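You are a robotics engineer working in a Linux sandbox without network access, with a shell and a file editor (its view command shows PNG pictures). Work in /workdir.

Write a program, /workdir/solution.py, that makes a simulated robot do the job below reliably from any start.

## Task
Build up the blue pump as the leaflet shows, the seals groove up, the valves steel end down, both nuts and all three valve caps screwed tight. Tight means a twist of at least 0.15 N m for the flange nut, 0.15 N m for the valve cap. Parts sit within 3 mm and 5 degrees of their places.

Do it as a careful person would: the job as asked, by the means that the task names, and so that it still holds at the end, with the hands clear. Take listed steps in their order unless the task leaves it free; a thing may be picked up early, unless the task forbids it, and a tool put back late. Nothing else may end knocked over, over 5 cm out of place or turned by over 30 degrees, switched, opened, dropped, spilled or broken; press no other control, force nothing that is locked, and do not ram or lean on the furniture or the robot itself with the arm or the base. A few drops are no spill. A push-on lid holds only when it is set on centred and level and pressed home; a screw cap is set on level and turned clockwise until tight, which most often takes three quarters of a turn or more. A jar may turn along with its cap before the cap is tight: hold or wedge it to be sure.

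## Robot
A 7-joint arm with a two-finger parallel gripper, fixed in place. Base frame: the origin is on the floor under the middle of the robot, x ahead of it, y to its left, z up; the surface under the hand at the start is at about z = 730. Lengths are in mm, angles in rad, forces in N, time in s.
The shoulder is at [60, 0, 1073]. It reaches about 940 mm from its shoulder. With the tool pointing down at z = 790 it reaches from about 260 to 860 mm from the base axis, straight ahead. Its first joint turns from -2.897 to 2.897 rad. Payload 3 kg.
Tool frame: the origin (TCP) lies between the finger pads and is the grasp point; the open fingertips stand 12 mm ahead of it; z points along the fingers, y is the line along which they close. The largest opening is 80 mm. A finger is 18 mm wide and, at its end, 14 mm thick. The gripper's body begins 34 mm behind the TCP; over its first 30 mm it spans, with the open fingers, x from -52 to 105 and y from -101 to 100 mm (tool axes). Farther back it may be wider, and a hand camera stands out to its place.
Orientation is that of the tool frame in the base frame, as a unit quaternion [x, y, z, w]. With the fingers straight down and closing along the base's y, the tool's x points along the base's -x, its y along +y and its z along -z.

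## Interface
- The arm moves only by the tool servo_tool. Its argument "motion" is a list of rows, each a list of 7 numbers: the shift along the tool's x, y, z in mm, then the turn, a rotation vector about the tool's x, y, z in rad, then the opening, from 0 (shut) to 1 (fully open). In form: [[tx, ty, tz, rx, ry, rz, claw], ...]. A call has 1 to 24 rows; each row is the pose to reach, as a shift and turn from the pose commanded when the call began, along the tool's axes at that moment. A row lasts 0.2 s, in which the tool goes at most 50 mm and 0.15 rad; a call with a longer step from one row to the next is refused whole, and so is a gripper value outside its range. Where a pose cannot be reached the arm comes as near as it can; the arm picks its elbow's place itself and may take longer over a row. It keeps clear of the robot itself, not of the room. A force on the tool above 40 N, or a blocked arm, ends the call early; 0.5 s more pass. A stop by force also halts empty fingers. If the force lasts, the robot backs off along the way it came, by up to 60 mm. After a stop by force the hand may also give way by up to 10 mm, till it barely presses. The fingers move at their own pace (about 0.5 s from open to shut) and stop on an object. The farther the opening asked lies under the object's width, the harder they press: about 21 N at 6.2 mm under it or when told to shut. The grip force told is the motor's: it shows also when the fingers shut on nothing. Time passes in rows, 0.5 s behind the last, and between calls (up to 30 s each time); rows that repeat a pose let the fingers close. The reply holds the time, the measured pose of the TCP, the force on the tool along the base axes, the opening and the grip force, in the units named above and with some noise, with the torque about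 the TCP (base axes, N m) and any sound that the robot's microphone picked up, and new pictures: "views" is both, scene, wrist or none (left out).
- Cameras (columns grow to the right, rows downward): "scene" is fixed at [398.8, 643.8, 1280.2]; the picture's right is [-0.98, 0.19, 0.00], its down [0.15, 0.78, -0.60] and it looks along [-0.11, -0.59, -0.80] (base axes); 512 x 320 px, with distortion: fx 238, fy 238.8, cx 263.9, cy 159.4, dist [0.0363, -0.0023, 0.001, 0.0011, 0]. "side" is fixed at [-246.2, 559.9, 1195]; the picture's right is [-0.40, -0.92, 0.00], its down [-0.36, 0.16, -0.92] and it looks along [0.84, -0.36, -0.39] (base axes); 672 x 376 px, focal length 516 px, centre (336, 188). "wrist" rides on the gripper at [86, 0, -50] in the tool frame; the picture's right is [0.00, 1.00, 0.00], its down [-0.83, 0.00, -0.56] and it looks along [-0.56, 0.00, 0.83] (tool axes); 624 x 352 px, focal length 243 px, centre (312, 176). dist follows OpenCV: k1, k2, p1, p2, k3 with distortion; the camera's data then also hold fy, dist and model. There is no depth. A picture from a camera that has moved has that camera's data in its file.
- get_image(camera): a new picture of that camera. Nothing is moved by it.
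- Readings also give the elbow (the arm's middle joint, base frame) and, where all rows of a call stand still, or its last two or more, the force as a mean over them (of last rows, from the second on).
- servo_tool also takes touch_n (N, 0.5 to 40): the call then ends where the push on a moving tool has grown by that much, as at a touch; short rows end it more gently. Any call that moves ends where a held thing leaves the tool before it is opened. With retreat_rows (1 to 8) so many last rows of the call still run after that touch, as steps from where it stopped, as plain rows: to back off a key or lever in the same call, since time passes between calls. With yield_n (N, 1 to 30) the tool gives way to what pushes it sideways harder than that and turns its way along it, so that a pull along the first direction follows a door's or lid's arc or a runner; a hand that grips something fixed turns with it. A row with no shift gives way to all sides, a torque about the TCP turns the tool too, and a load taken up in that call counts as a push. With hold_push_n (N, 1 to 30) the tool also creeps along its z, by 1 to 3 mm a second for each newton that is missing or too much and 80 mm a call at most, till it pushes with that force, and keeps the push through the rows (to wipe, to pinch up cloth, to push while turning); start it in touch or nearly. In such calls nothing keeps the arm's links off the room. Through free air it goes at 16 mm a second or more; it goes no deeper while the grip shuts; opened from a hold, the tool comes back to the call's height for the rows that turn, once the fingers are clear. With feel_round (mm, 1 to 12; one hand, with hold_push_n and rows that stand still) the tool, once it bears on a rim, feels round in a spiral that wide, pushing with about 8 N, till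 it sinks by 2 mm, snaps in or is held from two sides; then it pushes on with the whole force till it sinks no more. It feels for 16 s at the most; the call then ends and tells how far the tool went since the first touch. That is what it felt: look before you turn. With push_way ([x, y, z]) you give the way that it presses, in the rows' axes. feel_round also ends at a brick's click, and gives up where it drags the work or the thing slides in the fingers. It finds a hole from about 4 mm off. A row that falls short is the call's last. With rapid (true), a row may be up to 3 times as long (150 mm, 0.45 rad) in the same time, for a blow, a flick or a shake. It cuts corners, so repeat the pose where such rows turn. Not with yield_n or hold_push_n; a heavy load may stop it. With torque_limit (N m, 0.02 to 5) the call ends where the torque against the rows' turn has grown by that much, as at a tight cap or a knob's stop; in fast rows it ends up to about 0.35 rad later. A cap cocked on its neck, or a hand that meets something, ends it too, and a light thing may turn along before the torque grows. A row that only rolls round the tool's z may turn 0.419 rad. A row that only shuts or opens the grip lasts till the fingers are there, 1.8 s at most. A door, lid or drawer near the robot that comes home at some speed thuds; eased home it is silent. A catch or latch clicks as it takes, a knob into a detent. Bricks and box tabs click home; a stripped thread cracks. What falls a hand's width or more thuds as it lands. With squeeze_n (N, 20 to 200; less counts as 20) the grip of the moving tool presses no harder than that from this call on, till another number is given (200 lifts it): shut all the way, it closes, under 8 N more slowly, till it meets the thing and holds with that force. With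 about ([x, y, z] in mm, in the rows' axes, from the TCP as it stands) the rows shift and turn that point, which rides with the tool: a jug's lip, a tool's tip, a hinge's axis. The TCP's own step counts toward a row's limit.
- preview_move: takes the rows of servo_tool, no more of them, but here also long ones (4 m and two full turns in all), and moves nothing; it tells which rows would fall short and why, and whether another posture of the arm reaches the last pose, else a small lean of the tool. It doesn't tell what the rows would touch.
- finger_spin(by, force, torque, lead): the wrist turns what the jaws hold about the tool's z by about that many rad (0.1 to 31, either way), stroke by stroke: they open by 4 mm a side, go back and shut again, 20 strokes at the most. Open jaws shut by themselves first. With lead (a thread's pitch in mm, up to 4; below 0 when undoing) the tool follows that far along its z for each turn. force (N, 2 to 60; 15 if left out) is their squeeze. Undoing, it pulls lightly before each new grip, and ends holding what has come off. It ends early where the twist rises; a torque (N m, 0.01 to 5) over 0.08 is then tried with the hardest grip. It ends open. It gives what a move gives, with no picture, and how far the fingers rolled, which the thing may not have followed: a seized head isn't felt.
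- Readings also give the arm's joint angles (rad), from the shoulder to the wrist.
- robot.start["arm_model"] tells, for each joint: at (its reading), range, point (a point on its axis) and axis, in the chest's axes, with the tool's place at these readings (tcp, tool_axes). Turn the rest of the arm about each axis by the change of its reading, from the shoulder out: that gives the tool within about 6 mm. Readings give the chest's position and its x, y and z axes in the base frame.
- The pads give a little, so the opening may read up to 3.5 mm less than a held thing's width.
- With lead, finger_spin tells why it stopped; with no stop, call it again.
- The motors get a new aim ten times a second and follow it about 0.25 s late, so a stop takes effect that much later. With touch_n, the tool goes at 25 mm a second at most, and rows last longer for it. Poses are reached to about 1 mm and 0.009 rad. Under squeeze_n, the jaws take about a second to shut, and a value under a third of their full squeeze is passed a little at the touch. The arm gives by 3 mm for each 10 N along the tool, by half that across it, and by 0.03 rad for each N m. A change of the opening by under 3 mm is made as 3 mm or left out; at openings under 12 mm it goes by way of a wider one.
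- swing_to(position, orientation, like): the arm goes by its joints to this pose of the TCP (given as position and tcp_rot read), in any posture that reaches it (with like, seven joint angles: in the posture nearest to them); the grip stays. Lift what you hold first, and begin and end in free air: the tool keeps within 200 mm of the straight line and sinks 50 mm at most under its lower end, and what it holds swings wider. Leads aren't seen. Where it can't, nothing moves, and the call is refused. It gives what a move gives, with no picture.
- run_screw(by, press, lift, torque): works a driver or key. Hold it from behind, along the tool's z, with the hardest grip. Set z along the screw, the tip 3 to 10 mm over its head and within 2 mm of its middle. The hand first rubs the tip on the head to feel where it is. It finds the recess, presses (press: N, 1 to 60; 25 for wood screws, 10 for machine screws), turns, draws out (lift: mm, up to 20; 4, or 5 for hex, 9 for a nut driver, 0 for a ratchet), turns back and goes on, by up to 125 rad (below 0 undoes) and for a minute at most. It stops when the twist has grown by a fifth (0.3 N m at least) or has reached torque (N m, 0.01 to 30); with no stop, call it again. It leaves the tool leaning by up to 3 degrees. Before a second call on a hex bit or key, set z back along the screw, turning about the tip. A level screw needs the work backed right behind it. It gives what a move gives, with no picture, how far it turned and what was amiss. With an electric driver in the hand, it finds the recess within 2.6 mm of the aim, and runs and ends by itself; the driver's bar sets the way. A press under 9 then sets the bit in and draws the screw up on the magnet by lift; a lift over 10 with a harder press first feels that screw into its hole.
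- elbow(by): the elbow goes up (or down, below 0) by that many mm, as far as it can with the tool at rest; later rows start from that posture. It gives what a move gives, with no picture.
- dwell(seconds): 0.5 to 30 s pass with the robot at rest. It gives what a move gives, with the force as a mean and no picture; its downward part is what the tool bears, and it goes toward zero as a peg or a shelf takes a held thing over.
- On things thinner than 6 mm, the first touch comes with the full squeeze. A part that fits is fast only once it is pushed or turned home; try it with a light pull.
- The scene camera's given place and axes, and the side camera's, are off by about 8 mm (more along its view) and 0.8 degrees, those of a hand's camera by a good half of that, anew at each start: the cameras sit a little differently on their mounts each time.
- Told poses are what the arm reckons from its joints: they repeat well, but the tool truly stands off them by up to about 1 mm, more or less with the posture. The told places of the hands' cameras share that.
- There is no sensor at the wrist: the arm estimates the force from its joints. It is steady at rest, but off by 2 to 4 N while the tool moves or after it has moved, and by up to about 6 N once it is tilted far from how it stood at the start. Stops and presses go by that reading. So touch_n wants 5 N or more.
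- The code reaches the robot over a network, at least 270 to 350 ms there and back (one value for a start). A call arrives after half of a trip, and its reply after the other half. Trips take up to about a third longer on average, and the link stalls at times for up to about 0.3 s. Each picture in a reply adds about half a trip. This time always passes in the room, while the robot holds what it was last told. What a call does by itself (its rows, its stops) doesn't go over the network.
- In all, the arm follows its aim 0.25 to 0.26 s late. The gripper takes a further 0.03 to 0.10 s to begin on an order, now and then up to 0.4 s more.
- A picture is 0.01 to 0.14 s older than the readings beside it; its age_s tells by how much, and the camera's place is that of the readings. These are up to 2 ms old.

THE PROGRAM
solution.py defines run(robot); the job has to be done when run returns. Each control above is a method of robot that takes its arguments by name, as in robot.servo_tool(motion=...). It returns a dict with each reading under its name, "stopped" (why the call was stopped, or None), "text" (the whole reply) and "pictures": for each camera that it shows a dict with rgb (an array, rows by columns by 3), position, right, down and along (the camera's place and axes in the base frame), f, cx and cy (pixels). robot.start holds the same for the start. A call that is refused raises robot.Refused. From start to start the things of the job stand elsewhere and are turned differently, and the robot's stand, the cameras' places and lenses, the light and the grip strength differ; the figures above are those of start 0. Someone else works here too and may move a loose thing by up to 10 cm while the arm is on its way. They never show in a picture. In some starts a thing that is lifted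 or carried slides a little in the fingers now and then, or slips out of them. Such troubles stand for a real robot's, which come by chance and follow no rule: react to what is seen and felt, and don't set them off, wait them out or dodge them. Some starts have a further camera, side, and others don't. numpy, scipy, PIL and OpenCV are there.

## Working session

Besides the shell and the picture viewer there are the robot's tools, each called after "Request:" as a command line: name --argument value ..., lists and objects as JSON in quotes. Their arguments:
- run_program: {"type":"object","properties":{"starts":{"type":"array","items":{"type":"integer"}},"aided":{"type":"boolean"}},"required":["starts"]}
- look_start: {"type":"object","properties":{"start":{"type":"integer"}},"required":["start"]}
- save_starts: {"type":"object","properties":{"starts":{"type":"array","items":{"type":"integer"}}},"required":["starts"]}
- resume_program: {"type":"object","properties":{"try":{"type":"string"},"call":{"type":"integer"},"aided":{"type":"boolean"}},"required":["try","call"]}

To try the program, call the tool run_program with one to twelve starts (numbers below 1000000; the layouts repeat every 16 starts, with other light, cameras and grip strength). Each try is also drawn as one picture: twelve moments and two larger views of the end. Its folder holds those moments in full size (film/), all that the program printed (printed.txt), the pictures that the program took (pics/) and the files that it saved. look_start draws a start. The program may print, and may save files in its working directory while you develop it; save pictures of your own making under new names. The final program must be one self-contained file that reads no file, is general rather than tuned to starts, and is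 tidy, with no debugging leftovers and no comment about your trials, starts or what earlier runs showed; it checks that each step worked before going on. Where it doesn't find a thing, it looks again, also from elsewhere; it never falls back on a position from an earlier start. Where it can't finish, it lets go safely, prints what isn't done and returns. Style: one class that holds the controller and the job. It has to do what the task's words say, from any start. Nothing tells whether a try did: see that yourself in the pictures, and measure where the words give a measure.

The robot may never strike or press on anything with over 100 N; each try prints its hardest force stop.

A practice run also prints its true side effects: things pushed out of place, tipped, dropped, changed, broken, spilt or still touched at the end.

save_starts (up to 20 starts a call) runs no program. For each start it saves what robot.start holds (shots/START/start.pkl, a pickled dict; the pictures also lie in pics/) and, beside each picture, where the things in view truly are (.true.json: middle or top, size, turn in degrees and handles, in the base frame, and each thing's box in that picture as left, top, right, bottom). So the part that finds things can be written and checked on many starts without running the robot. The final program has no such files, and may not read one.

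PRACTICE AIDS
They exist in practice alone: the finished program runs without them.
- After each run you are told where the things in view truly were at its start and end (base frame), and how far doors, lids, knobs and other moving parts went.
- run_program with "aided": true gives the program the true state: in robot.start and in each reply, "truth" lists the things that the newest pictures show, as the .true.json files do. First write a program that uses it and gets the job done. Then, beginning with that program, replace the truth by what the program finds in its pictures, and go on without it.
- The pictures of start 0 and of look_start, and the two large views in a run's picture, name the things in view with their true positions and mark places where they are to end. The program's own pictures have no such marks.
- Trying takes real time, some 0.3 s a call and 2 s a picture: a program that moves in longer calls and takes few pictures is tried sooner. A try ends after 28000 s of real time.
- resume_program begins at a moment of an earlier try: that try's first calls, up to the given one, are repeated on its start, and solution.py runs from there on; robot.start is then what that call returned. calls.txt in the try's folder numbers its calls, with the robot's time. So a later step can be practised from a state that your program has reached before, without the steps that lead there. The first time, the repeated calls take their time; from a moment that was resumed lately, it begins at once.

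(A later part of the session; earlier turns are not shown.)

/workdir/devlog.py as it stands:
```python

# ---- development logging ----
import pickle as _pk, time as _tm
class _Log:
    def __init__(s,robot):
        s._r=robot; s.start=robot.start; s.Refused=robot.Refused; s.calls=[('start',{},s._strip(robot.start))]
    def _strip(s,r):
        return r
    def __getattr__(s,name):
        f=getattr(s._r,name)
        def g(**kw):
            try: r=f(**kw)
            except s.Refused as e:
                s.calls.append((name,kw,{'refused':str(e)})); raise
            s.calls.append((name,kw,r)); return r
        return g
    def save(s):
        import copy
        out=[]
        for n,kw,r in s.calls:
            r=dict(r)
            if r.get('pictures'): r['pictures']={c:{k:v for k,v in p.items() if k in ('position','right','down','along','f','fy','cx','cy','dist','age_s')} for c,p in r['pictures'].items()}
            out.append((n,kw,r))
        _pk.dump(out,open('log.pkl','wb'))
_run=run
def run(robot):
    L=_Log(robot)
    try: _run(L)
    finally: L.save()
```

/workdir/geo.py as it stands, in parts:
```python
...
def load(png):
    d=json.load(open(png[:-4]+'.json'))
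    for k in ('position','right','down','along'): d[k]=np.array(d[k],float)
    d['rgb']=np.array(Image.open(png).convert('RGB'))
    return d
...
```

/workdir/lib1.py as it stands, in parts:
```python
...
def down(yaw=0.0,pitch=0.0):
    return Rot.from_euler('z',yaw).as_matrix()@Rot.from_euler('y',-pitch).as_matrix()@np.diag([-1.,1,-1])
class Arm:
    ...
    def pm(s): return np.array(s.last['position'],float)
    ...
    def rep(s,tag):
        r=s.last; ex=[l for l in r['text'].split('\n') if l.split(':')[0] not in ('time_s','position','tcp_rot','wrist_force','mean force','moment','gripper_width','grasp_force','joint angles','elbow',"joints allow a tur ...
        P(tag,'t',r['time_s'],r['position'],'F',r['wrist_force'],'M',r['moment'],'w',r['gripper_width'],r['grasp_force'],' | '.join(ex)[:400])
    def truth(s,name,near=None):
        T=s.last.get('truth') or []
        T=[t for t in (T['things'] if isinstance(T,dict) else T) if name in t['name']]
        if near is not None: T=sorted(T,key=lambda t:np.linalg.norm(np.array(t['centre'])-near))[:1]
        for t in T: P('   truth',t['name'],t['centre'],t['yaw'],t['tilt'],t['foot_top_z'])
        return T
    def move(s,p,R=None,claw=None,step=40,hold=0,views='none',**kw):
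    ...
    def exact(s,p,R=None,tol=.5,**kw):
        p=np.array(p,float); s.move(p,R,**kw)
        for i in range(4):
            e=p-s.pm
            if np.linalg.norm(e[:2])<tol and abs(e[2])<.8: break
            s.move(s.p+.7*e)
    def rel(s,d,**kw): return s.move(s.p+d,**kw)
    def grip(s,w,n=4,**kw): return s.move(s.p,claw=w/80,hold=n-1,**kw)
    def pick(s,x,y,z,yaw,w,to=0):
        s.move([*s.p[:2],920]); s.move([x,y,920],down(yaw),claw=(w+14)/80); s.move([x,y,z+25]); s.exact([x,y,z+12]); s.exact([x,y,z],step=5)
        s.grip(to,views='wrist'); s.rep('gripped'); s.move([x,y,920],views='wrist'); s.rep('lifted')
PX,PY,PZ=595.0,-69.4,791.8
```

```bash
cd /workdir && cat geo.py mont.py && cat fit0.py && cat t1.py && ls runs/009_start1 runs/009_start1/pics && cat runs/009_start1/out.txt
```

```text
import numpy as np, json, pickle
from PIL import Image
def load(png):
    d=json.load(open(png[:-4]+'.json'))
    for k in ('position','right','down','along'): d[k]=np.array(d[k],float)
    d['rgb']=np.array(Image.open(png).convert('RGB'))
    return d
def ray(p,u,v):
    r=p['right']*(u-p['cx'])/p['f']+p['down']*(v-p['cy'])/p.get('fy',p['f'])+p['along']
    return r/np.linalg.norm(r)
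def hit(p,u,v,z):
    r=ray(p,u,v); return p['position']+r*(z-p['position'][2])/r[2]
def proj(p,X):
    X=np.asarray(X,float)-p['position']
    z=X@p['along']
    return np.stack([p['cx']+p['f']*(X@p['right'])/z,p['cy']+p.get('fy',p['f'])*(X@p['down'])/z],-1)
def tri(obs):
    A=np.zeros((3,3));b=np.zeros(3)
    for p,u,v in obs:
        r=ray(p,u,v);M=np.eye(3)-np.outer(r,r);A+=M;b+=M@p['position']
    return np.linalg.solve(A,b)
import sys
from PIL import Image, ImageDraw
def mont(files,out,cols=3,scale=1,crop=None):
    ims=[Image.open(f).convert('RGB') for f in files]
    if crop: ims=[i.crop(crop) for i in ims]
    w,h=ims[0].size; w=int(w*scale);h=int(h*scale)
    rows=(len(ims)+cols-1)//cols
    M=Image.new('RGB',(w*cols,h*rows))
    for i,im in enumerate(ims):
        im=im.resize((w,h),Image.LANCZOS); ImageDraw.Draw(im).text((2,2),str(files[i]).split('/')[-1],fill=(255,255,0))
        M.paste(im,((i%cols)*w,(i//cols)*h))
    M.save(out)
if __name__=='__main__':
    mont(sys.argv[4:],sys.argv[1],int(sys.argv[2]),float(sys.argv[3]))
import numpy as np, cv2, json, glob
from scipy.spatial.transform import Rotation as Rot
from geo import load
np.set_printoptions(precision=2,suppress=True,linewidth=160)
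def cam(p,h):
    R=np.stack([p['right'],p['down'],p['along']],1); u,_,v=np.linalg.svd(R); R=u@v
    return p['position']+R@h[:3], R@Rot.from_rotvec(h[3:6]/200).as_matrix(), p['f']*(1+(h[6]/200 if len(h)>6 else 0))
def proj(p,h,X):
    c,R,f=cam(p,h); Y=(X-c)@R
    return np.stack([p['cx']-.5+f*Y[...,0]/Y[...,2],p['cy']-.5+f*Y[...,1]/Y[...,2]],-1)
def ortho(p,h,z,c,th,half,res):
    a=np.arange(-half[0],half[0]+1e-6,res); b=np.arange(-half[1],half[1]+1e-6,res)
    A,B=np.meshgrid(a,b,indexing='ij')
    X=np.stack([c[0]+A*np.cos(th)-B*np.sin(th),c[1]+A*np.sin(th)+B*np.cos(th),np.full_like(A,z)],-1)
    uv=proj(p,h,X).astype(np.float32)
    return cv2.remap(p['rgb'],uv[...,0],uv[...,1],cv2.INTER_CUBIC),X
def find_pump(p,c):
    res=2.0
    o,X=ortho(p,np.zeros(6),790,c,0,(300,300),res)
    f=cv2.GaussianBlur(o.astype(np.float32),(0,0),.7)+6
    r,g,b=f[...,0],f[...,1],f[...,2]
    L=np.log(f.mean(2)); blue=np.clip(np.log(b/r)/0.4,0,1)
    green=np.clip(np.log(g/np.sqrt(r*b))/0.2,0,1)
    k=np.arange(-130,131,res); A,B=np.meshgrid(k,k,indexing='ij'); best=(-9,)
    for th in np.radians(np.arange(-90,90,3)):
        u=A*np.cos(th)+B*np.sin(th); v=-A*np.sin(th)+B*np.cos(th)
        m=lambda q:(q/q.sum()).astype(np.float32)
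        top=m((abs(u)<23)&(abs(v)<106)); side=m((abs(u)>26)&(abs(u)<36)&(abs(v)<75)); ends=m((abs(u)<23)&(abs(v)>110)&(abs(v)<125))
        s=cv2.filter2D(L,-1,top-.7*side-.3*ends)+cv2.filter2D(blue,-1,side-top)-cv2.filter2D(green,-1,top+.5*side)
        i=np.unravel_index(s.argmax(),s.shape)
        if s[i]>best[0]: best=(s[i],*X[i][:2],th)
    return best
PUMP={0:(585,330,45),1:(590,-55,0),2:(440,-515,-45),3:(530,335,45),4:(500,375,45),5:(585,-160,0),6:(450,-420,-45),7:(505,-58,0),8:(440,400,45)}
def seg(a,b,n):
    a,b=np.array(a,float),np.array(b,float); t=((np.arange(n)+.5)/n)[:,None]
    return a+(b-a)*t, np.tile((b-a)/np.linalg.norm(b-a),(n,1))
def circ(c,r,n,a0=0,a1=2*np.pi):
    a=a0+(a1-a0)*(np.arange(n)+.5)/n
    return np.array(c)+r*np.stack([np.cos(a),np.sin(a),0*a],1), np.stack([-np.sin(a),np.cos(a),0*a],1)
def search(p,uv,nrm,W,sig):
    t=np.arange(-W-1,W+1.01,.25)
    tan=nrm[:,::-1]*[1,-1]
    if 'img' not in p: p['img']=cv2.GaussianBlur(p['rgb'].astype(np.float32),(0,0),.6)
    P=0
    for o in (-1,0,1):
        q=(uv[:,None]+nrm[:,None]*t[None,:,None]+o*tan[:,None]).astype(np.float32)
        P=P+cv2.remap(p['img'],q[...,0],q[...,1],cv2.INTER_CUBIC)/3
    G=np.linalg.norm(P[:,4:]-P[:,:-4],axis=2); t=t[2:-2]
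    pk=(G[:,1:-1]>=G[:,2:])&(G[:,1:-1]>G[:,:-2])
    S=np.where(pk,np.sqrt(G[:,1:-1])*np.exp(-.5*(t[1:-1]/sig)**2),0); i=S.argmax(1)+1; r=np.arange(len(i))
    d=(G[r,i-1]-G[r,i+1])/(2*(G[r,i-1]-2*G[r,i]+G[r,i+1])-1e-9)
    H,Wd=p['rgb'].shape[:2]
    ok=(S.max(1)>0)&(G[r,i]>8)&(uv[:,0]>4)&(uv[:,0]<Wd-5)&(uv[:,1]>4)&(uv[:,1]<H-5)&~((uv[:,1]>250)&(abs(uv[:,0]-312)>75))
    return t[i]+.25*d,ok,G[r,i]
def fit(pics,model,x0,free,stages=((10,6),(6,3),(4,2),(3,1.5),(2,1),(2,1)),prior=None):
    x=dict(x0)
    H=lambda x:np.array([x['h%d'%i] for i in range(7)])
    for W,sig in stages:
        obs=[]
        for p in pics:
            X,T,tag=model(x,cam(p,H(x))[0],None); uv=proj(p,H(x),X); t=proj(p,H(x),X+.1*T)-uv; t/=np.linalg.norm(t,axis=1)[:,None]
            n=t[:,::-1]*[1,-1]; d,ok,g=search(p,uv,n,W,sig)
            obs.append((p,uv+n*d[:,None],n,ok,cam(p,H(x))[0],tag))
        def res(x): return np.concatenate([(((proj(p,H(x),model(x,c,None)[0])-q)*n).sum(1)+x['bias']*(tag=='top'))[ok] for p,q,n,ok,c,tag in obs])
        r=res(x); J=np.stack([(res({**x,k:x[k]+.01})-r)/.01 for k in free],1); dx=np.zeros(len(free))
        for it in range(15):
            e=r+J@dx; w=1/(1+(e/(sig*.35))**2)**2
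            dx=np.linalg.solve(J.T@(J*w[:,None])+1e-3*np.eye(len(free)),-J.T@(w*r))
        for k,d in zip(free,dx): x[k]+=d
    e=r+J@dx; tags=np.concatenate([o[5][o[3]] for o in obs]); vi=np.concatenate([np.full(o[3].sum(),i) for i,o in enumerate(obs)])
    return x,e,tags,vi,obs
def pump(x,c,_):
    th=x['th']/100; R=Rot.from_euler('z',th).as_matrix(); o=np.array([x['x'],x['y'],x['z']]); cl=(c-o)@R
    out=[]
    def rect(a,b,z0,z1,tag,n):
        P=[(a,-b),(a,b),(-a,b),(-a,-b)]; N=[(1,0),(0,1),(-1,0),(0,-1)]; D=[a,b,a,b]
        for i in range(4):
            near=cl[:2]@N[i]>D[i]; z=z0 if near else z1
            X,T=seg((*P[i],z),(*P[(i+1)%4],z),n[i%2]); out.append((X,T,np.array([tag+('n' if near else '')]*len(X))))
    rect(x['ta'],x['tb'],-x['tt'],0,'top',(40,12))
    rect(x['ba'],x['bb'],x['bz']-x['bt'],x['bz'],'base',(40,20))
    for k in (-1,0,1):
        X,T=circ((0,k*x['ps'],x['pz']),x['pr'],20); out.append((X,T,np.array(['pl']*20)))
    for k in (-1,1):
        s=np.array([0,k*x['ss']]); d=cl[:2]-s; D=np.linalg.norm(d); a0=np.arctan2(d[1],d[0]); da=np.arccos(min(1,x['sr']/D))
        for sg in (-1,1):
            q=s+x['sr']*np.array([np.cos(a0+sg*da),np.sin(a0+sg*da)])
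            X,T=seg((*q,5),(*q,55),10); out.append((X,T,np.array(['stud']*10)))
    X,T,tag=[np.concatenate(z) for z in zip(*out)]
    return X@R.T+o,T@R.T,tag
X0=dict(z=791,ta=25,tb=108,tt=10,ba=52,bb=113,bz=-55,bt=6,ps=50,pz=29,pr=9,ss=94,sr=5,bias=0,**{'h%d'%i:0. for i in range(7)})
def draw(p,h,X,out,sc=3):
    im=cv2.resize(p['rgb'][...,::-1],None,fx=sc,fy=sc,interpolation=cv2.INTER_CUBIC)
    for u,v in (proj(p,h,X)+.5)*sc: cv2.circle(im,(int(u),int(v)),1,(0,0,255),-1)
    cv2.imwrite(out,im)
if __name__=='__main__':
    for s in (0,1,2,3,4,5,6,8):
        pics=[load(f) for f in sorted(glob.glob(f'runs/005_start{s}/pics/*wrist.png'))[1:]]
        b=find_pump(pics[0],PUMP[s][:2]); 
        x={**X0,'x':b[1],'y':b[2],'th':b[3]*100}
        hs=['h%d'%i for i in range(6)]
        x,*_=fit(pics[:1],pump,x,['x','y','th'],((5,3),(3,2)))
        x,*_=fit(pics,pump,x,['x','y','z','th']+hs)
        x,e,tags,vi,obs=fit(pics,pump,x,['x','y','z','th','ta','tb','tt','ba','bb','bz','bt','ps','pz','pr','ss','sr','h6']+hs,((4,2),(3,1.5),(2,1),(2,1),(2,1)))
        print(s,np.array(b),{k:round(float(v),2) for k,v in x.items()})
        print('   ',{str(t):(round(float(np.median(e[tags==t])),2),round(float(np.median(abs(e[tags==t]))),2)) for t in np.unique(tags)})
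        json.dump(x,open(f'v/cal{s}.json','w'))
        if s==1:
            h=np.array([x['h%d'%i] for i in range(7)])
            for i in (8,12): draw(pics[i],h,pump(x,cam(pics[i],h)[0],0)[0],f'v/d{i}.png')
import numpy as np, cv2, pickle, glob
from scipy import ndimage as ndi
def project(p,X):
    X=np.asarray(X,float)-p['position']; z=np.maximum(X@p['along'],1e-3)
    a=(X@p['right'])/z; b=(X@p['down'])/z
    if 'dist' in p:
        k1,k2,p1,p2,k3=p['dist']; r=np.minimum(a*a+b*b,4); g=1+k1*r+k2*r*r+k3*r**3
        a,b=a*g+2*p1*a*b+p2*(r+2*a*a), b*g+p1*(r+2*b*b)+2*p2*a*b
    return np.stack([p['cx']+p['f']*a,p['cy']+p.get('fy',p['f'])*b],-1)
def ortho(p,z,res=2.5):
    xs=np.arange(-100,950,res); ys=np.arange(-850,850,res)
    X,Y=np.meshgrid(xs,ys,indexing='ij')
    uv=project(p,np.stack([X,Y,np.full_like(X,z)],-1)).astype(np.float32)
    return cv2.remap(p['rgb'],uv[...,0],uv[...,1],cv2.INTER_LINEAR),X,Y
if __name__=='__main__':
  out=[]
  for s in sorted(int(x.split('/')[1]) for x in glob.glob('shots/*')):
    d=pickle.load(open(f'shots/{s}/start.pkl','rb'))
    line=f'{s} {list(d["pictures"])} '
    for cam in ['scene']:
        o,X,Y=ortho(d['pictures'][cam],755)
        f=cv2.GaussianBlur(o.astype(np.float32),(0,0),1.0)+6
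        r,g,b=f[...,0],f[...,1],f[...,2]
        blue=np.clip((np.log(b/r)-0.15)/0.3,0,1)*np.clip((np.log(b/g)-0.03)/0.15,0,1)
        green=((g>1.05*r)&(g>1.05*b)).astype(np.float32)
        sc=cv2.GaussianBlur(blue,(0,0),45/2.5)*cv2.GaussianBlur(green,(0,0),70/2.5)**2
        i=np.unravel_index(sc.argmax(),sc.shape)
        sc2=sc.copy(); sc2[np.hypot(X-X[i],Y-Y[i])<150]=0
        line+=f'{cam} {X[i]:.0f} {Y[i]:.0f} {sc.max():.3f} {sc2.max():.3f} '
        o=o.copy(); cv2.circle(o,(int(i[1]),int(i[0])),5,(255,0,0),1)
        if s<16: out.append(o)
    print(line)
  M=np.vstack([np.hstack(out[i*4:i*4+4]) for i in range(4)])
  cv2.imwrite('v/a.png',cv2.resize(M[...,::-1],None,fx=.7,fy=.7,interpolation=cv2.INTER_AREA))
runs/009_start1:
calls.txt
film
film.png
log.pkl
out.txt
pics
printed.txt
solution.py

runs/009_start1/pics:
000_scene.json
000_scene.png
000_side.json
000_side.png
000_wrist.json
000_wrist.png
007_wrist.json
007_wrist.png
008_wrist.json
008_wrist.png
011_wrist.json
011_wrist.png
014_wrist.json
014_wrist.png
017_wrist.json
017_wrist.png
022_wrist.json
022_wrist.png
028_wrist.json
028_wrist.png
033_wrist.json
033_wrist.png
038_wrist.json
038_wrist.png
045_wrist.json
045_wrist.png
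047_wrist.json
047_wrist.png
048_wrist.json
048_wrist.png
059_wrist.json
059_wrist.png
060_wrist.json
060_wrist.png
063_wrist.json
063_wrist.png
065_wrist.json
065_wrist.png
069_wrist.json
069_wrist.png
073_wrist.json
073_wrist.png
081_wrist.json
081_wrist.png
086_wrist.json
086_wrist.png
094_wrist.json
094_wrist.png
097_wrist.json
097_wrist.png
098_wrist.json
098_wrist.png
099_wrist.json
099_wrist.png
110_wrist.json
110_wrist.png
111_wrist.json
111_wrist.png
113_wrist.json
113_wrist.png
114_wrist.json
114_wrist.png
115_wrist.json
115_wrist.png
116_wrist.json
116_wrist.png
118_wrist.json
118_wrist.png
120_wrist.json
120_wrist.png
121_wrist.json
121_wrist.png
123_wrist.json
123_wrist.png
124_wrist.json
124_wrist.png
125_wrist.json
125_wrist.png
127_wrist.json
127_wrist.png
gripped t 10.0 [572.3, 178.7, 743.8] F [0.8, -0.9, 0.9] M [-0.01, 0.31, 0.17] w 14.0 39.9 
lifted t 12.0 [571.0, 178.7, 919.4] F [-0.3, -1.7, 2.0] M [0.23, 0.14, 0.02] w 14.0 40.5 
above (0, 0) t 15.0 [595.0, 22.1, 872.9] F [0.6, -1.4, -0.9] M [0.21, 0.22, 0.01] w 14.0 40.3 
  down t 17.7 [595.3, 22.6, 857.1] F [0.9, -1.2, 1.6] M [-0.05, 0.19, 0.16] w 14.0 40.5 
   truth hollow dowel [595.0, 22.0, 866.0] 87.0 0 [859.0, 872.0]
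above (1.2, 0) t 20.4 [596.4, 22.2, 872.7] F [0.8, -2.8, 1.5] M [0.17, 0.25, -0.03] w 14.0 39.5 
  down t 22.1 [596.4, 22.1, 868.6] F [0.3, -2.8, 2.2] M [0.2, 0.28, 0.15] w 14.0 39.8 stopped in row 4: the force on the tool changed by as much as was asked; the commanded pose now lies on the row's line, as far along as the tool got
   truth hollow dowel [595.0, 23.0, 866.0] 87.0 0 [860.0, 872.0]
above (0, 1.2) t 25.2 [594.6, 24.1, 873.1] F [0.1, -1.8, 1.1] M [0.24, 0.0, 0.06] w 14.0 40.2 
  down t 27.2 [595.4, 22.9, 868.3] F [-0.7, -2.8, 1.6] M [0.25, 0.1, -0.05] w 14.0 39.8 stopped in row 6: the force on the tool changed by as much as was asked; the commanded pose now lies on the row's line, as far along as the tool got
   truth hollow dowel [594.0, 25.0, 865.0] 87.0 0 [859.0, 872.0]
above (-2, 0) t 31.4 [593.2, 22.5, 872.8] F [-1.1, -2.0, 1.2] M [0.09, 0.0, 0.0] w 14.0 40.7 
  down t 33.0 [592.8, 22.1, 870.5] F [-1.5, -2.0, 1.9] M [0.2, -0.05, 0.02] w 14.0 40.3 stopped in row 4: the force on the tool changed by as much as was asked; the commanded pose now lies on the row's line, as far along as the tool got
   truth hollow dowel [593.0, 23.0, 866.0] 87.0 0 [860.0, 872.0]
above (0, 2) t 36.2 [594.8, 24.9, 873.1] F [-1.9, -1.8, 2.0] M [0.11, -0.06, -0.05] w 14.0 39.7 
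  down t 38.0 [595.1, 24.9, 870.6] F [-2.3, -1.4, 2.7] M [0.12, -0.11, 0.05] w 14.0 39.6 stopped in row 5: the force on the tool changed by as much as was asked; the commanded pose now lies on the row's line, as far along as the tool got
   truth hollow dowel [595.0, 25.0, 865.0] 87.0 0 [859.0, 871.0]
above (3, 0) t 41.1 [598.4, 22.7, 873.3] F [-1.6, -2.1, 1.7] M [-0.01, -0.03, 0.08] w 14.0 40.0 
  down t 42.8 [598.3, 22.1, 870.6] F [-1.3, -2.2, 2.1] M [0.17, 0.01, 0.13] w 14.0 39.9 stopped in row 4: the force on the tool changed by as much as was asked; the commanded pose now lies on the row's line, as far along as the tool got
   truth hollow dowel [597.0, 23.0, 865.0] 87.0 0 [859.0, 871.0]
deep t 52.3 [595.5, 22.6, 827.7] F [1.1, -3.5, 2.9] M [0.13, 0.09, 0.22] w 14.0 40.5 
   truth hollow dowel [595.0, 23.0, 820.0] 87.0 0 [814.0, 826.0]
open t 54.2 [594.9, 23.0, 827.0] F [-0.6, -1.7, 2.1] M [0.11, 0.11, -0.03] w 26.0 0.1 
   truth hollow dowel [595.0, 22.0, 800.0] 87.0 0 [794.0, 806.0]
   truth hollow dowel [595.0, 22.0, 800.0] 87.0 0 [794.0, 806.0]
gripped t 68.0 [491.7, 94.2, 744.2] F [0.6, -2.8, -0.4] M [0.14, 0.24, 0.09] w 0.0 28.4 
lifted t 70.0 [491.9, 94.8, 919.6] F [0.9, -1.9, 2.4] M [0.16, 0.21, -0.01] w 0.0 27.6 
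above (0, 0) t 73.8 [595.2, -19.3, 836.9] F [0.6, -3.1, 2.0] M [0.19, 0.13, 0.04] w 0.0 27.9 
  down t 75.5 [594.9, -19.1, 834.5] F [0.4, -4.3, 2.1] M [0.43, 0.17, 0.12] w 0.0 28.0 stopped in row 4: the force on the tool changed by as much as was asked; the commanded pose now lies on the row's line, as far along as the tool got
   truth seal retainer [685.0, 79.0, 735.0] 40.0 0 [730.0, 740.0]
above (1.2, 0) t 77.8 [596.2, -19.3, 836.1] F [-0.4, -3.5, 1.3] M [0.17, 0.17, -0.05] w 0.0 27.3 
  down t 79.4 [596.2, -19.3, 834.5] F [-1.2, -3.5, 2.4] M [0.23, 0.05, 0.05] w 0.0 28.5 stopped in row 4: the force on the tool changed by as much as was asked; the commanded pose now lies on the row's line, as far along as the tool got
   truth seal retainer [685.0, 79.0, 735.0] 40.0 0 [730.0, 740.0]
above (0, 1.2) t 81.6 [595.0, -18.2, 836.3] F [-1.7, -4.0, 1.6] M [0.35, -0.03, 0.08] w 0.0 28.0 
  down t 83.1 [595.2, -18.6, 834.6] F [-2.2, -3.8, 1.7] M [0.39, -0.08, 0.11] w 0.0 27.4 stopped in row 4: the force on the tool changed by as much as was asked; the commanded pose now lies on the row's line, as far along as the tool got
   truth seal retainer [685.0, 79.0, 735.0] 40.0 0 [730.0, 740.0]
above (-2, 0) t 89.5 [592.1, -19.6, 836.6] F [-2.6, -2.7, 1.0] M [0.28, -0.2, -0.07] w 0.0 28.0 
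  down t 91.0 [592.3, -19.5, 834.5] F [-2.3, -2.5, 1.6] M [0.24, -0.15, 0.17] w 0.0 27.9 stopped in row 4: the force on the tool changed by as much as was asked; the commanded pose now lies on the row's line, as far along as the tool got
   truth seal retainer [685.0, 79.0, 735.0] 40.0 0 [730.0, 740.0]
above (0, 2) t 94.2 [595.2, -17.6, 836.9] F [-1.4, -2.2, 1.0] M [0.18, -0.17, 0.09] w 0.0 27.9 
  down t 95.5 [595.1, -17.5, 834.5] F [-1.1, -2.3, 0.7] M [0.15, 0.04, 0.05] w 0.0 0.1 stops so far: 1, the hardest at 40 N | stopped in row 3: the force on the tool passed its limit at 40 N (the readings are from after the stop); the commanded pose is now the measured one
   truth seal retainer [685.0, 79.0, 735.0] 40.0 0 [730.0, 740.0]
above (3, 0) t 102.1 [598.5, -19.5, 836.6] F [-0.7, -1.8, 1.3] M [0.09, 0.09, 0.06] w 0.0 0.0 stops so far: 1, the hardest at 40 N
  down t 103.6 [598.0, -18.7, 834.6] F [-1.6, -1.5, 2.5] M [0.14, 0.07, 0.08] w 0.0 0.2 stops so far: 1, the hardest at 40 N | stopped in row 3: the force on the tool changed by as much as was asked; the commanded pose now lies on the row's line, as far along as the tool got
   truth seal retainer [685.0, 79.0, 735.0] 40.0 0 [730.0, 740.0]
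deep t 107.1 [594.7, -19.7, 834.5] F [-0.2, -2.5, -0.3] M [0.19, 0.12, 0.08] w 0.0 0.1 stops so far: 2, the hardest at 40 N | stopped in row 3: the force on the tool passed its limit at 40 N (the readings are from after the stop); the commanded pose is now the measured one
   truth seal retainer [685.0, 79.0, 735.0] 40.0 0 [730.0, 740.0]
open t 109.1 [594.9, -19.7, 834.4] F [0.1, -2.6, 0.3] M [0.19, 0.13, 0.06] w 43.8 0.1 stops so far: 2, the hardest at 40 N
   truth seal retainer [685.0, 79.0, 735.0] 40.0 0 [730.0, 740.0]
   truth seal retainer [685.0, 79.0, 735.0] 40.0 0 [730.0, 740.0]
grip 30 t 125.0 [618.1, 193.8, 743.8] F [0.2, -2.1, 0.8] M [0.09, 0.14, 0.1] w 29.8 0.1 stops so far: 2, the hardest at 40 N
grip 27 t 126.7 [618.1, 193.8, 743.8] F [0.2, -2.1, 0.8] M [0.11, 0.12, 0.07] w 27.0 0.1 stops so far: 2, the hardest at 40 N
grip 24 t 128.5 [618.1, 193.8, 743.8] F [0.2, -2.1, 0.8] M [0.1, 0.11, 0.07] w 24.8 2.8 stops so far: 2, the hardest at 40 N
grip 21 t 130.4 [618.1, 193.8, 743.8] F [0.2, -2.1, 0.9] M [0.11, 0.11, 0.07] w 22.5 6.9 stops so far: 2, the hardest at 40 N
grip 0 t 132.4 [618.1, 193.8, 743.8] F [0.2, -2.1, 0.9] M [0.11, 0.11, 0.06] w 17.8 37.1 stops so far: 2, the hardest at 40 N
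   truth cup seal [618.0, 193.0, 912.0] 13.0 2 [907.0, 916.0]
above t 139.4 [594.8, -19.8, 836.4] F [-1.1, -1.6, -0.4] M [0.1, 0.0, 0.05] w 18.0 37.4 stops so far: 2, the hardest at 40 N
deep t 141.2 [594.9, -19.8, 834.5] F [-1.4, -1.6, 0.8] M [0.17, 0.05, 0.06] w 18.0 36.9 stops so far: 2, the hardest at 40 N | stopped in row 4: the force on the tool changed by as much as was asked; the commanded pose now lies on the row's line, as far along as the tool got
   truth cup seal [595.0, -20.0, 826.0] 103.0 2 [822.0, 831.0]
deep t 143.2 [594.9, -19.7, 834.3] F [-0.5, -1.4, 0.2] M [0.13, 0.1, 0.01] w 18.0 37.5 stops so far: 2, the hardest at 40 N | stopped in row 5: the force on the tool changed by as much as was asked; the commanded pose now lies on the row's line, as far along as the tool got
   truth cup seal [595.0, -20.0, 826.0] 103.0 1 [822.0, 830.0]
push t 145.9 [595.4, -19.9, 833.9] F [-7.7, -1.0, 20.3] M [0.02, 0.3, 0.03] w 18.0 37.2 stops so far: 2, the hardest at 40 N
   truth cup seal [596.0, -20.0, 826.0] 103.0 1 [822.0, 830.0]
open t 148.7 [595.7, -19.9, 833.9] F [0.1, -1.0, 0.7] M [0.01, 0.13, 0.05] w 43.8 0.0 stops so far: 2, the hardest at 40 N
   truth cup seal [598.0, -20.0, 821.0] 101.0 32 [808.0, 834.0]
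   truth cup seal [598.0, -20.0, 821.0] 101.0 32 [808.0, 834.0]
```

```bash
cd /workdir && P=runs/009_start1/pics && python3 mont.py v/a.png 3 0.9 $P/007_wrist.png $P/011_wrist.png $P/047_wrist.png $P/048_wrist.png $P/059_wrist.png $P/060_wrist.png $P/063_wrist.png $P/110_wrist.png $P/121_wrist.png $P/123_wrist.png $P/125_wrist.png $P/127_wrist.png; ls runs/009_start1/film; sed -n 45,65p runs/009_start1/calls.txt | cut -c1-200; cat runs/009_start1/printed.txt | head
```

```text
00_0s.png
01_12s.png
02_28s.png
03_40s.png
04_52s.png
05_65s.png
06_83s.png
07_94s.png
08_106s.png
09_119s.png
10_141s.png
11_150s.png
45 63.7 s servo_tool
46 65.2 s servo_tool
47 66.2 s servo_tool
48 68.0 s servo_tool
49 70.0 s servo_tool
50 72.4 s servo_tool
51 73.8 s servo_tool
52 75.5 s servo_tool
53 76.6 s servo_tool
54 77.8 s servo_tool
55 79.4 s servo_tool
56 80.4 s servo_tool
57 81.6 s servo_tool
58 83.1 s servo_tool
59 84.1 s servo_tool
60 85.3 s servo_tool
61 86.4 s servo_tool
62 87.4 s servo_tool
63 88.4 s servo_tool
64 89.5 s servo_tool
65 91.0 s servo_tool
```

View /workdir/v/a.png

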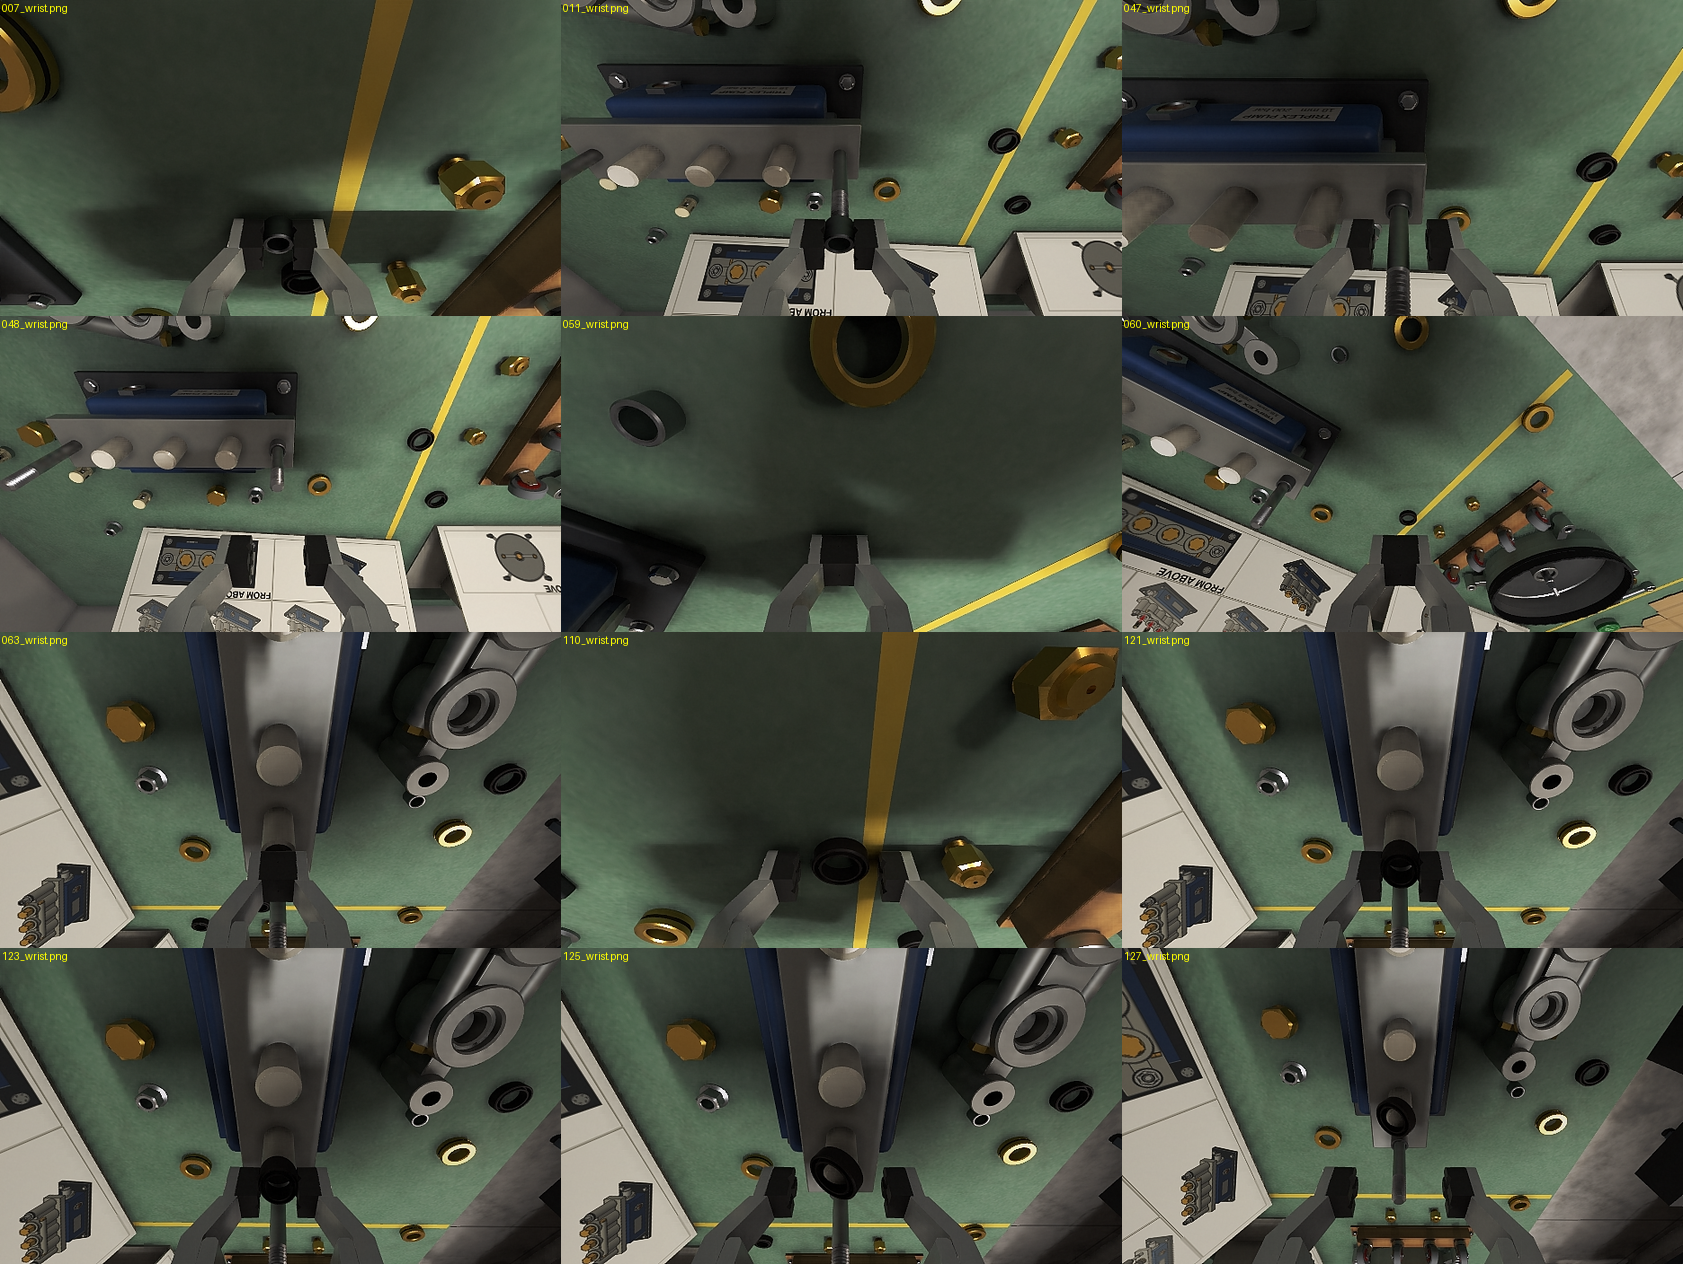

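```bash
cd /workdir && python3 - <<'E'
import pickle,glob
for s in list(range(32)):
    import json
    fs=glob.glob(f'shots/{s}/**/*.true.json',recursive=True)
    T={}
    for f in fs:
        d=json.load(open(f))
        d=d['things'] if isinstance(d,dict) else d
        for t in d: T[(t['name'],tuple(t['centre']))]=t
    print(s,sorted({t['foot_top_z'][0] for t in T.values() if 'foot_top_z' in t})[:3], len(T), end=' | ')
d=pickle.load(open('runs/009_start1/log.pkl','rb'))
print()
for t in d[0][2]['truth']: print(t)
E
cat > exp.py <<'E'
def find(a,name,near):
    a.move([*a.p[:2],920]); a.move([*near[:2],920],a.R,views='wrist')
    T=[t for t in a.last['truth'] if name in t['name'] and t['foot_top_z'][0]<735]
    t=min(T,key=lambda t:np.linalg.norm(np.array(t['centre'][:2])-near[:2])); return t
def run(robot):
    a=Arm(robot)
    for (x,y),k,yaw in (((572,179),1,0),((0,0),-1,0)):
        if k==-1:
            x,y=[t['centre'][:2] for t in robot.start['truth'] if 'dowel' in t['name'] and abs(t['centre'][1]-179)>5][0]; yaw=-0.3
        t=find(a,'dowel',np.array([x,y])); 
        a.pick(*t['centre'][:2],744,yaw,15)
        S=np.array([PX,PY+92*k,857.])
        a.move([*S[:2],920],down(0))
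        a.exact(S+[0,0,16]+np.array([0,0,0] if k==1 else [2,1.5,0]))
        if k==-1:
            a.move(a.p,hold=5,hold_push_n=8,feel_round=4,views='wrist'); a.rep('feel'); a.truth('dowel',S)
            a.move([*a.pm[:2],827],step=4,touch_n=8,views='wrist'); a.rep('deep'); a.truth('dowel',S)
        else:
            a.move(S+[0,0,-30],step=4,touch_n=8,views='wrist'); a.rep('deep'); a.truth('dowel',S)
        a.grip(26,views='wrist'); a.rep('open'); a.truth('dowel',S)
    t=find(a,'retainer',np.array([492,94]))
    a.pick(*t['centre'][:2],744,0.6,32)
    S=np.array([PX,PY+50,822.])
    a.move([*S[:2],920],down(np.pi/2))
    for off in ((0,0),(1.2,0),(0,1.2),(-2,0),(0,2),(3,0)):
        a.exact(S+[*off,18],views='wrist' if off==(0,0) else 'none'); a.rep(f'above {off}')
        a.rel([0,0,-12],step=2,touch_n=6); a.rep('  down')
        a.move(S+[*off,18],step=5,views='wrist'); a.truth('retainer',S)
    a.exact(S+[2,2,16])
    a.move(a.p,hold=5,hold_push_n=8,feel_round=5,views='wrist'); a.rep('feel'); a.truth('retainer',S)
    a.move([*a.pm[:2],803],step=3,touch_n=8,views='wrist'); a.rep('deep'); a.truth('retainer',S)
    a.grip(44,views='wrist'); a.rep('open'); a.truth('retainer',S)
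    a.move(S+[0,0,70],views='wrist'); a.truth('retainer',S)
    # seal
    t=find(a,'cup',np.array([618,194])); x,y=t['centre'][:2]
    a.move([x,y,920],down(0),claw=.5); a.move([x,y,770]); a.exact([x,y,755]); a.exact([x,y,744],step=5,views='wrist')
    a.grip(25.5,views='wrist'); a.rep(f'grip')
    a.move([x,y,920],views='wrist'); a.truth('cup',a.p)
    a.move([*S[:2],920],down(np.pi/2))
    a.exact(S+[0,0,18],views='wrist'); a.rep('above')
    for z in (12,10,8,6,2,-2,-6,-10):
        a.move(S+[0,0,z],step=1,touch_n=8,views='wrist'); a.rep(f'deep {z}'); a.truth('cup',S)
    a.grip(44,views='wrist'); a.rep('open'); a.truth('cup',S)
    a.move(S+[0,0,25],views='wrist'); a.truth('cup',S)
    a.grip(20)
    a.exact(S+[0,0,18])
    a.move(S+[0,0,-12],step=2,touch_n=10,views='wrist'); a.rep(f'press'); a.truth('cup',S)
    a.move(S+[0,0,-12],step=1,touch_n=10,views='wrist'); a.rep(f'press'); a.truth('cup',S)
    a.move(a.p,hold=8,hold_push_n=28,views='wrist'); a.rep('push'); a.truth('cup',S)
    a.move(S+[0,0,70],views='wrist'); a.truth('cup',S)
E
cat lib1.py exp.py devlog.py > solution.py
```

```text
0 [730.0] 16 | 1 [730.0] 16 | 2 [730.0] 16 | 3 [730.0] 16 | 4 [730.0] 16 | 5 [730.0] 16 | 6 [730.0] 16 | 7 [730.0] 16 | 8 [730.0] 16 | 9 [730.0] 16 | 10 [730.0] 16 | 11 [730.0] 16 | 12 [730.0] 16 | 13 [730.0] 16 | 14 [730.0] 16 | 15 [730.0] 16 | 16 [730.0] 16 | 17 [730.0] 16 | 18 [730.0] 16 | 19 [730.0] 16 | 20 [730.0] 16 | 21 [730.0] 16 | 22 [730.0] 16 | 23 [730.0] 16 | 24 [730.0] 16 | 25 [730.0] 16 | 26 [730.0] 16 | 27 [730.0] 16 | 28 [730.0] 16 | 29 [730.0] 16 | 30 [730.0] 16 | 31 [730.0] 16 | 
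{'name': 'alloy pump head', 'centre': [484.0, -130.0, 755.0], 'size': [210.0, 48.0, 49.0], 'yaw': 79.0, 'tilt': 0, 'foot_top_z': [730.0, 779.0]}
{'name': 'hollow dowel', 'centre': [572.0, 179.0, 736.0], 'size': [15.0, 15.0, 12.0], 'yaw': 87.0, 'tilt': 0, 'foot_top_z': [730.0, 742.0]}
{'name': 'hollow dowel', 'centre': [471.0, 7.0, 736.0], 'size': [15.0, 15.0, 12.0], 'yaw': -151.0, 'tilt': 0, 'foot_top_z': [730.0, 742.0]}
{'name': 'seal retainer', 'centre': [492.0, 94.0, 735.0], 'size': [32.0, 32.0, 10.0], 'yaw': -165.0, 'tilt': 0, 'foot_top_z': [730.0, 740.0]}
{'name': 'cup seal', 'centre': [397.0, -13.0, 734.0], 'size': [28.0, 28.0, 8.0], 'yaw': -1.0, 'tilt': 0, 'foot_top_z': [730.0, 738.0]}
{'name': 'cage valve', 'centre': [637.0, -318.0, 742.0], 'size': [16.0, 16.0, 24.0], 'yaw': -132.0, 'tilt': 0, 'foot_top_z': [730.0, 754.0]}
{'name': 'seal retainer', 'centre': [400.0, 221.0, 735.0], 'size': [32.0, 32.0, 10.0], 'yaw': -44.0, 'tilt': 0, 'foot_top_z': [730.0, 740.0]}
{'name': 'cup seal', 'centre': [713.0, 252.0, 734.0], 'size': [28.0, 28.0, 8.0], 'yaw': 155.0, 'tilt': 0, 'foot_top_z': [730.0, 738.0]}
{'name': 'cage valve', 'centre': [662.0, -228.0, 742.0], 'size': [16.0, 16.0, 24.0], 'yaw': -175.0, 'tilt': 0, 'foot_top_z': [730.0, 754.0]}
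{'name': 'seal retainer', 'centre': [685.0, 79.0, 735.0], 'size': [32.0, 32.0, 10.0], 'yaw': 40.0, 'tilt': 0, 'foot_top_z': [730.0, 740.0]}
{'name': 'cup seal', 'centre': [618.0, 194.0, 734.0], 'size': [28.0, 28.0, 8.0], 'yaw': 13.0, 'tilt': 0, 'foot_top_z': [730.0, 738.0]}
{'name': 'cage valve', 'centre': [706.0, -166.0, 742.0], 'size': [16.0, 16.0, 24.0], 'yaw': -68.0, 'tilt': 0, 'foot_top_z': [730.0, 754.0]}
{'name': 'flange nut', 'centre': [775.0, -242.0, 737.0], 'size': [24.0, 24.0, 14.0], 'yaw': -50.0, 'tilt': 0, 'foot_top_z': [730.0, 744.0]}
{'name': 'flange nut', 'centre': [705.0, -10.0, 737.0], 'size': [24.0, 24.0, 14.0], 'yaw': -148.0, 'tilt': 0, 'foot_top_z': [730.0, 744.0]}
{'name': 'valve cap', 'centre': [489.0, -274.0, 739.0], 'size': [28.0, 24.0, 19.0], 'yaw': 167.0, 'tilt': 0, 'foot_top_z': [730.0, 749.0]}
{'name': 'valve cap', 'centre': [609.0, -255.0, 739.0], 'size': [28.0, 24.0, 19.0], 'yaw': -133.0, 'tilt': 0, 'foot_top_z': [730.0, 749.0]}
```

Request:
run_program --starts '[1]' --aided true

```text
start 1: the program ran to its end; ended at 187 s after 116 calls; force stops 0; side effects: none; picture: runs/010_start1/film.png
truly, at the start (base frame, mm): alloy pump head middle [484.0, -130.0, 755.0], turned 79.0 degrees; hollow dowel middle [572.0, 179.0, 736.0], turned 87.0 degrees; hollow dowel middle [471.0, 7.0, 736.0], turned -151.0 degrees; seal retainer middle [492.0, 94.0, 735.0], turned -165.0 degrees; cup seal middle [397.0, -13.0, 734.0], turned -1.0 degrees; cage valve middle [637.0, -318.0, 742.0], turned -132.0 degrees; seal retainer middle [400.0, 221.0, 735.0], turned -44.0 degrees; cup seal middle [713.0, 252.0, 734.0], turned 155.0 degrees; cage valve middle [662.0, -228.0, 742.0], turned -175.0 degrees; seal retainer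 middle [685.0, 79.0, 735.0], turned 40.0 degrees; cup seal middle [618.0, 194.0, 734.0], turned 13.0 degrees; cage valve middle [706.0, -166.0, 742.0], turned -68.0 degrees; flange nut middle [775.0, -242.0, 737.0], turned -50.0 degrees; flange nut middle [705.0, -10.0, 737.0], turned -148.0 degrees; valve cap middle [489.0, -274.0, 739.0], turned 167.0 degrees; valve cap middle [609.0, -255.0, 739.0], turned -133.0 degrees
truly, at the end (base frame, mm): alloy pump head middle [484.0, -130.0, 755.0], turned 79.0 degrees; hollow dowel middle [595.0, 22.0, 800.0], turned 87.0 degrees; hollow dowel middle [595.0, -162.0, 800.0], turned -134.0 degrees; seal retainer middle [595.0, -20.0, 799.0], turned -109.0 degrees; cup seal middle [397.0, -13.0, 734.0], turned -1.0 degrees; cage valve middle [637.0, -318.0, 742.0], turned -132.0 degrees; seal retainer middle [400.0, 221.0, 735.0], turned -44.0 degrees; cup seal middle [713.0, 252.0, 734.0], turned 155.0 degrees; seal retainer middle [685.0, 79.0, 735.0], turned 40.0 degrees; cup seal middle [600.0, 196.0, 734.0], turned 146.0 degrees; cage valve middle [706.0, -166.0, 742.0], turned -68.0 degrees; flange nut middle [775.0, -242.0, 737.0], turned -50.0 degrees; flange nut middle [705.0, -10.0, 737.0], turned -148.0 degrees; valve cap middle [489.0, -274.0, 739.0], turned 167.0 degrees; valve cap middle [609.0, -255.0, 739.0], turned -133.0 degrees; valve cap middle [700.0, -62.0, 739.0], turned -178.0 degrees
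```

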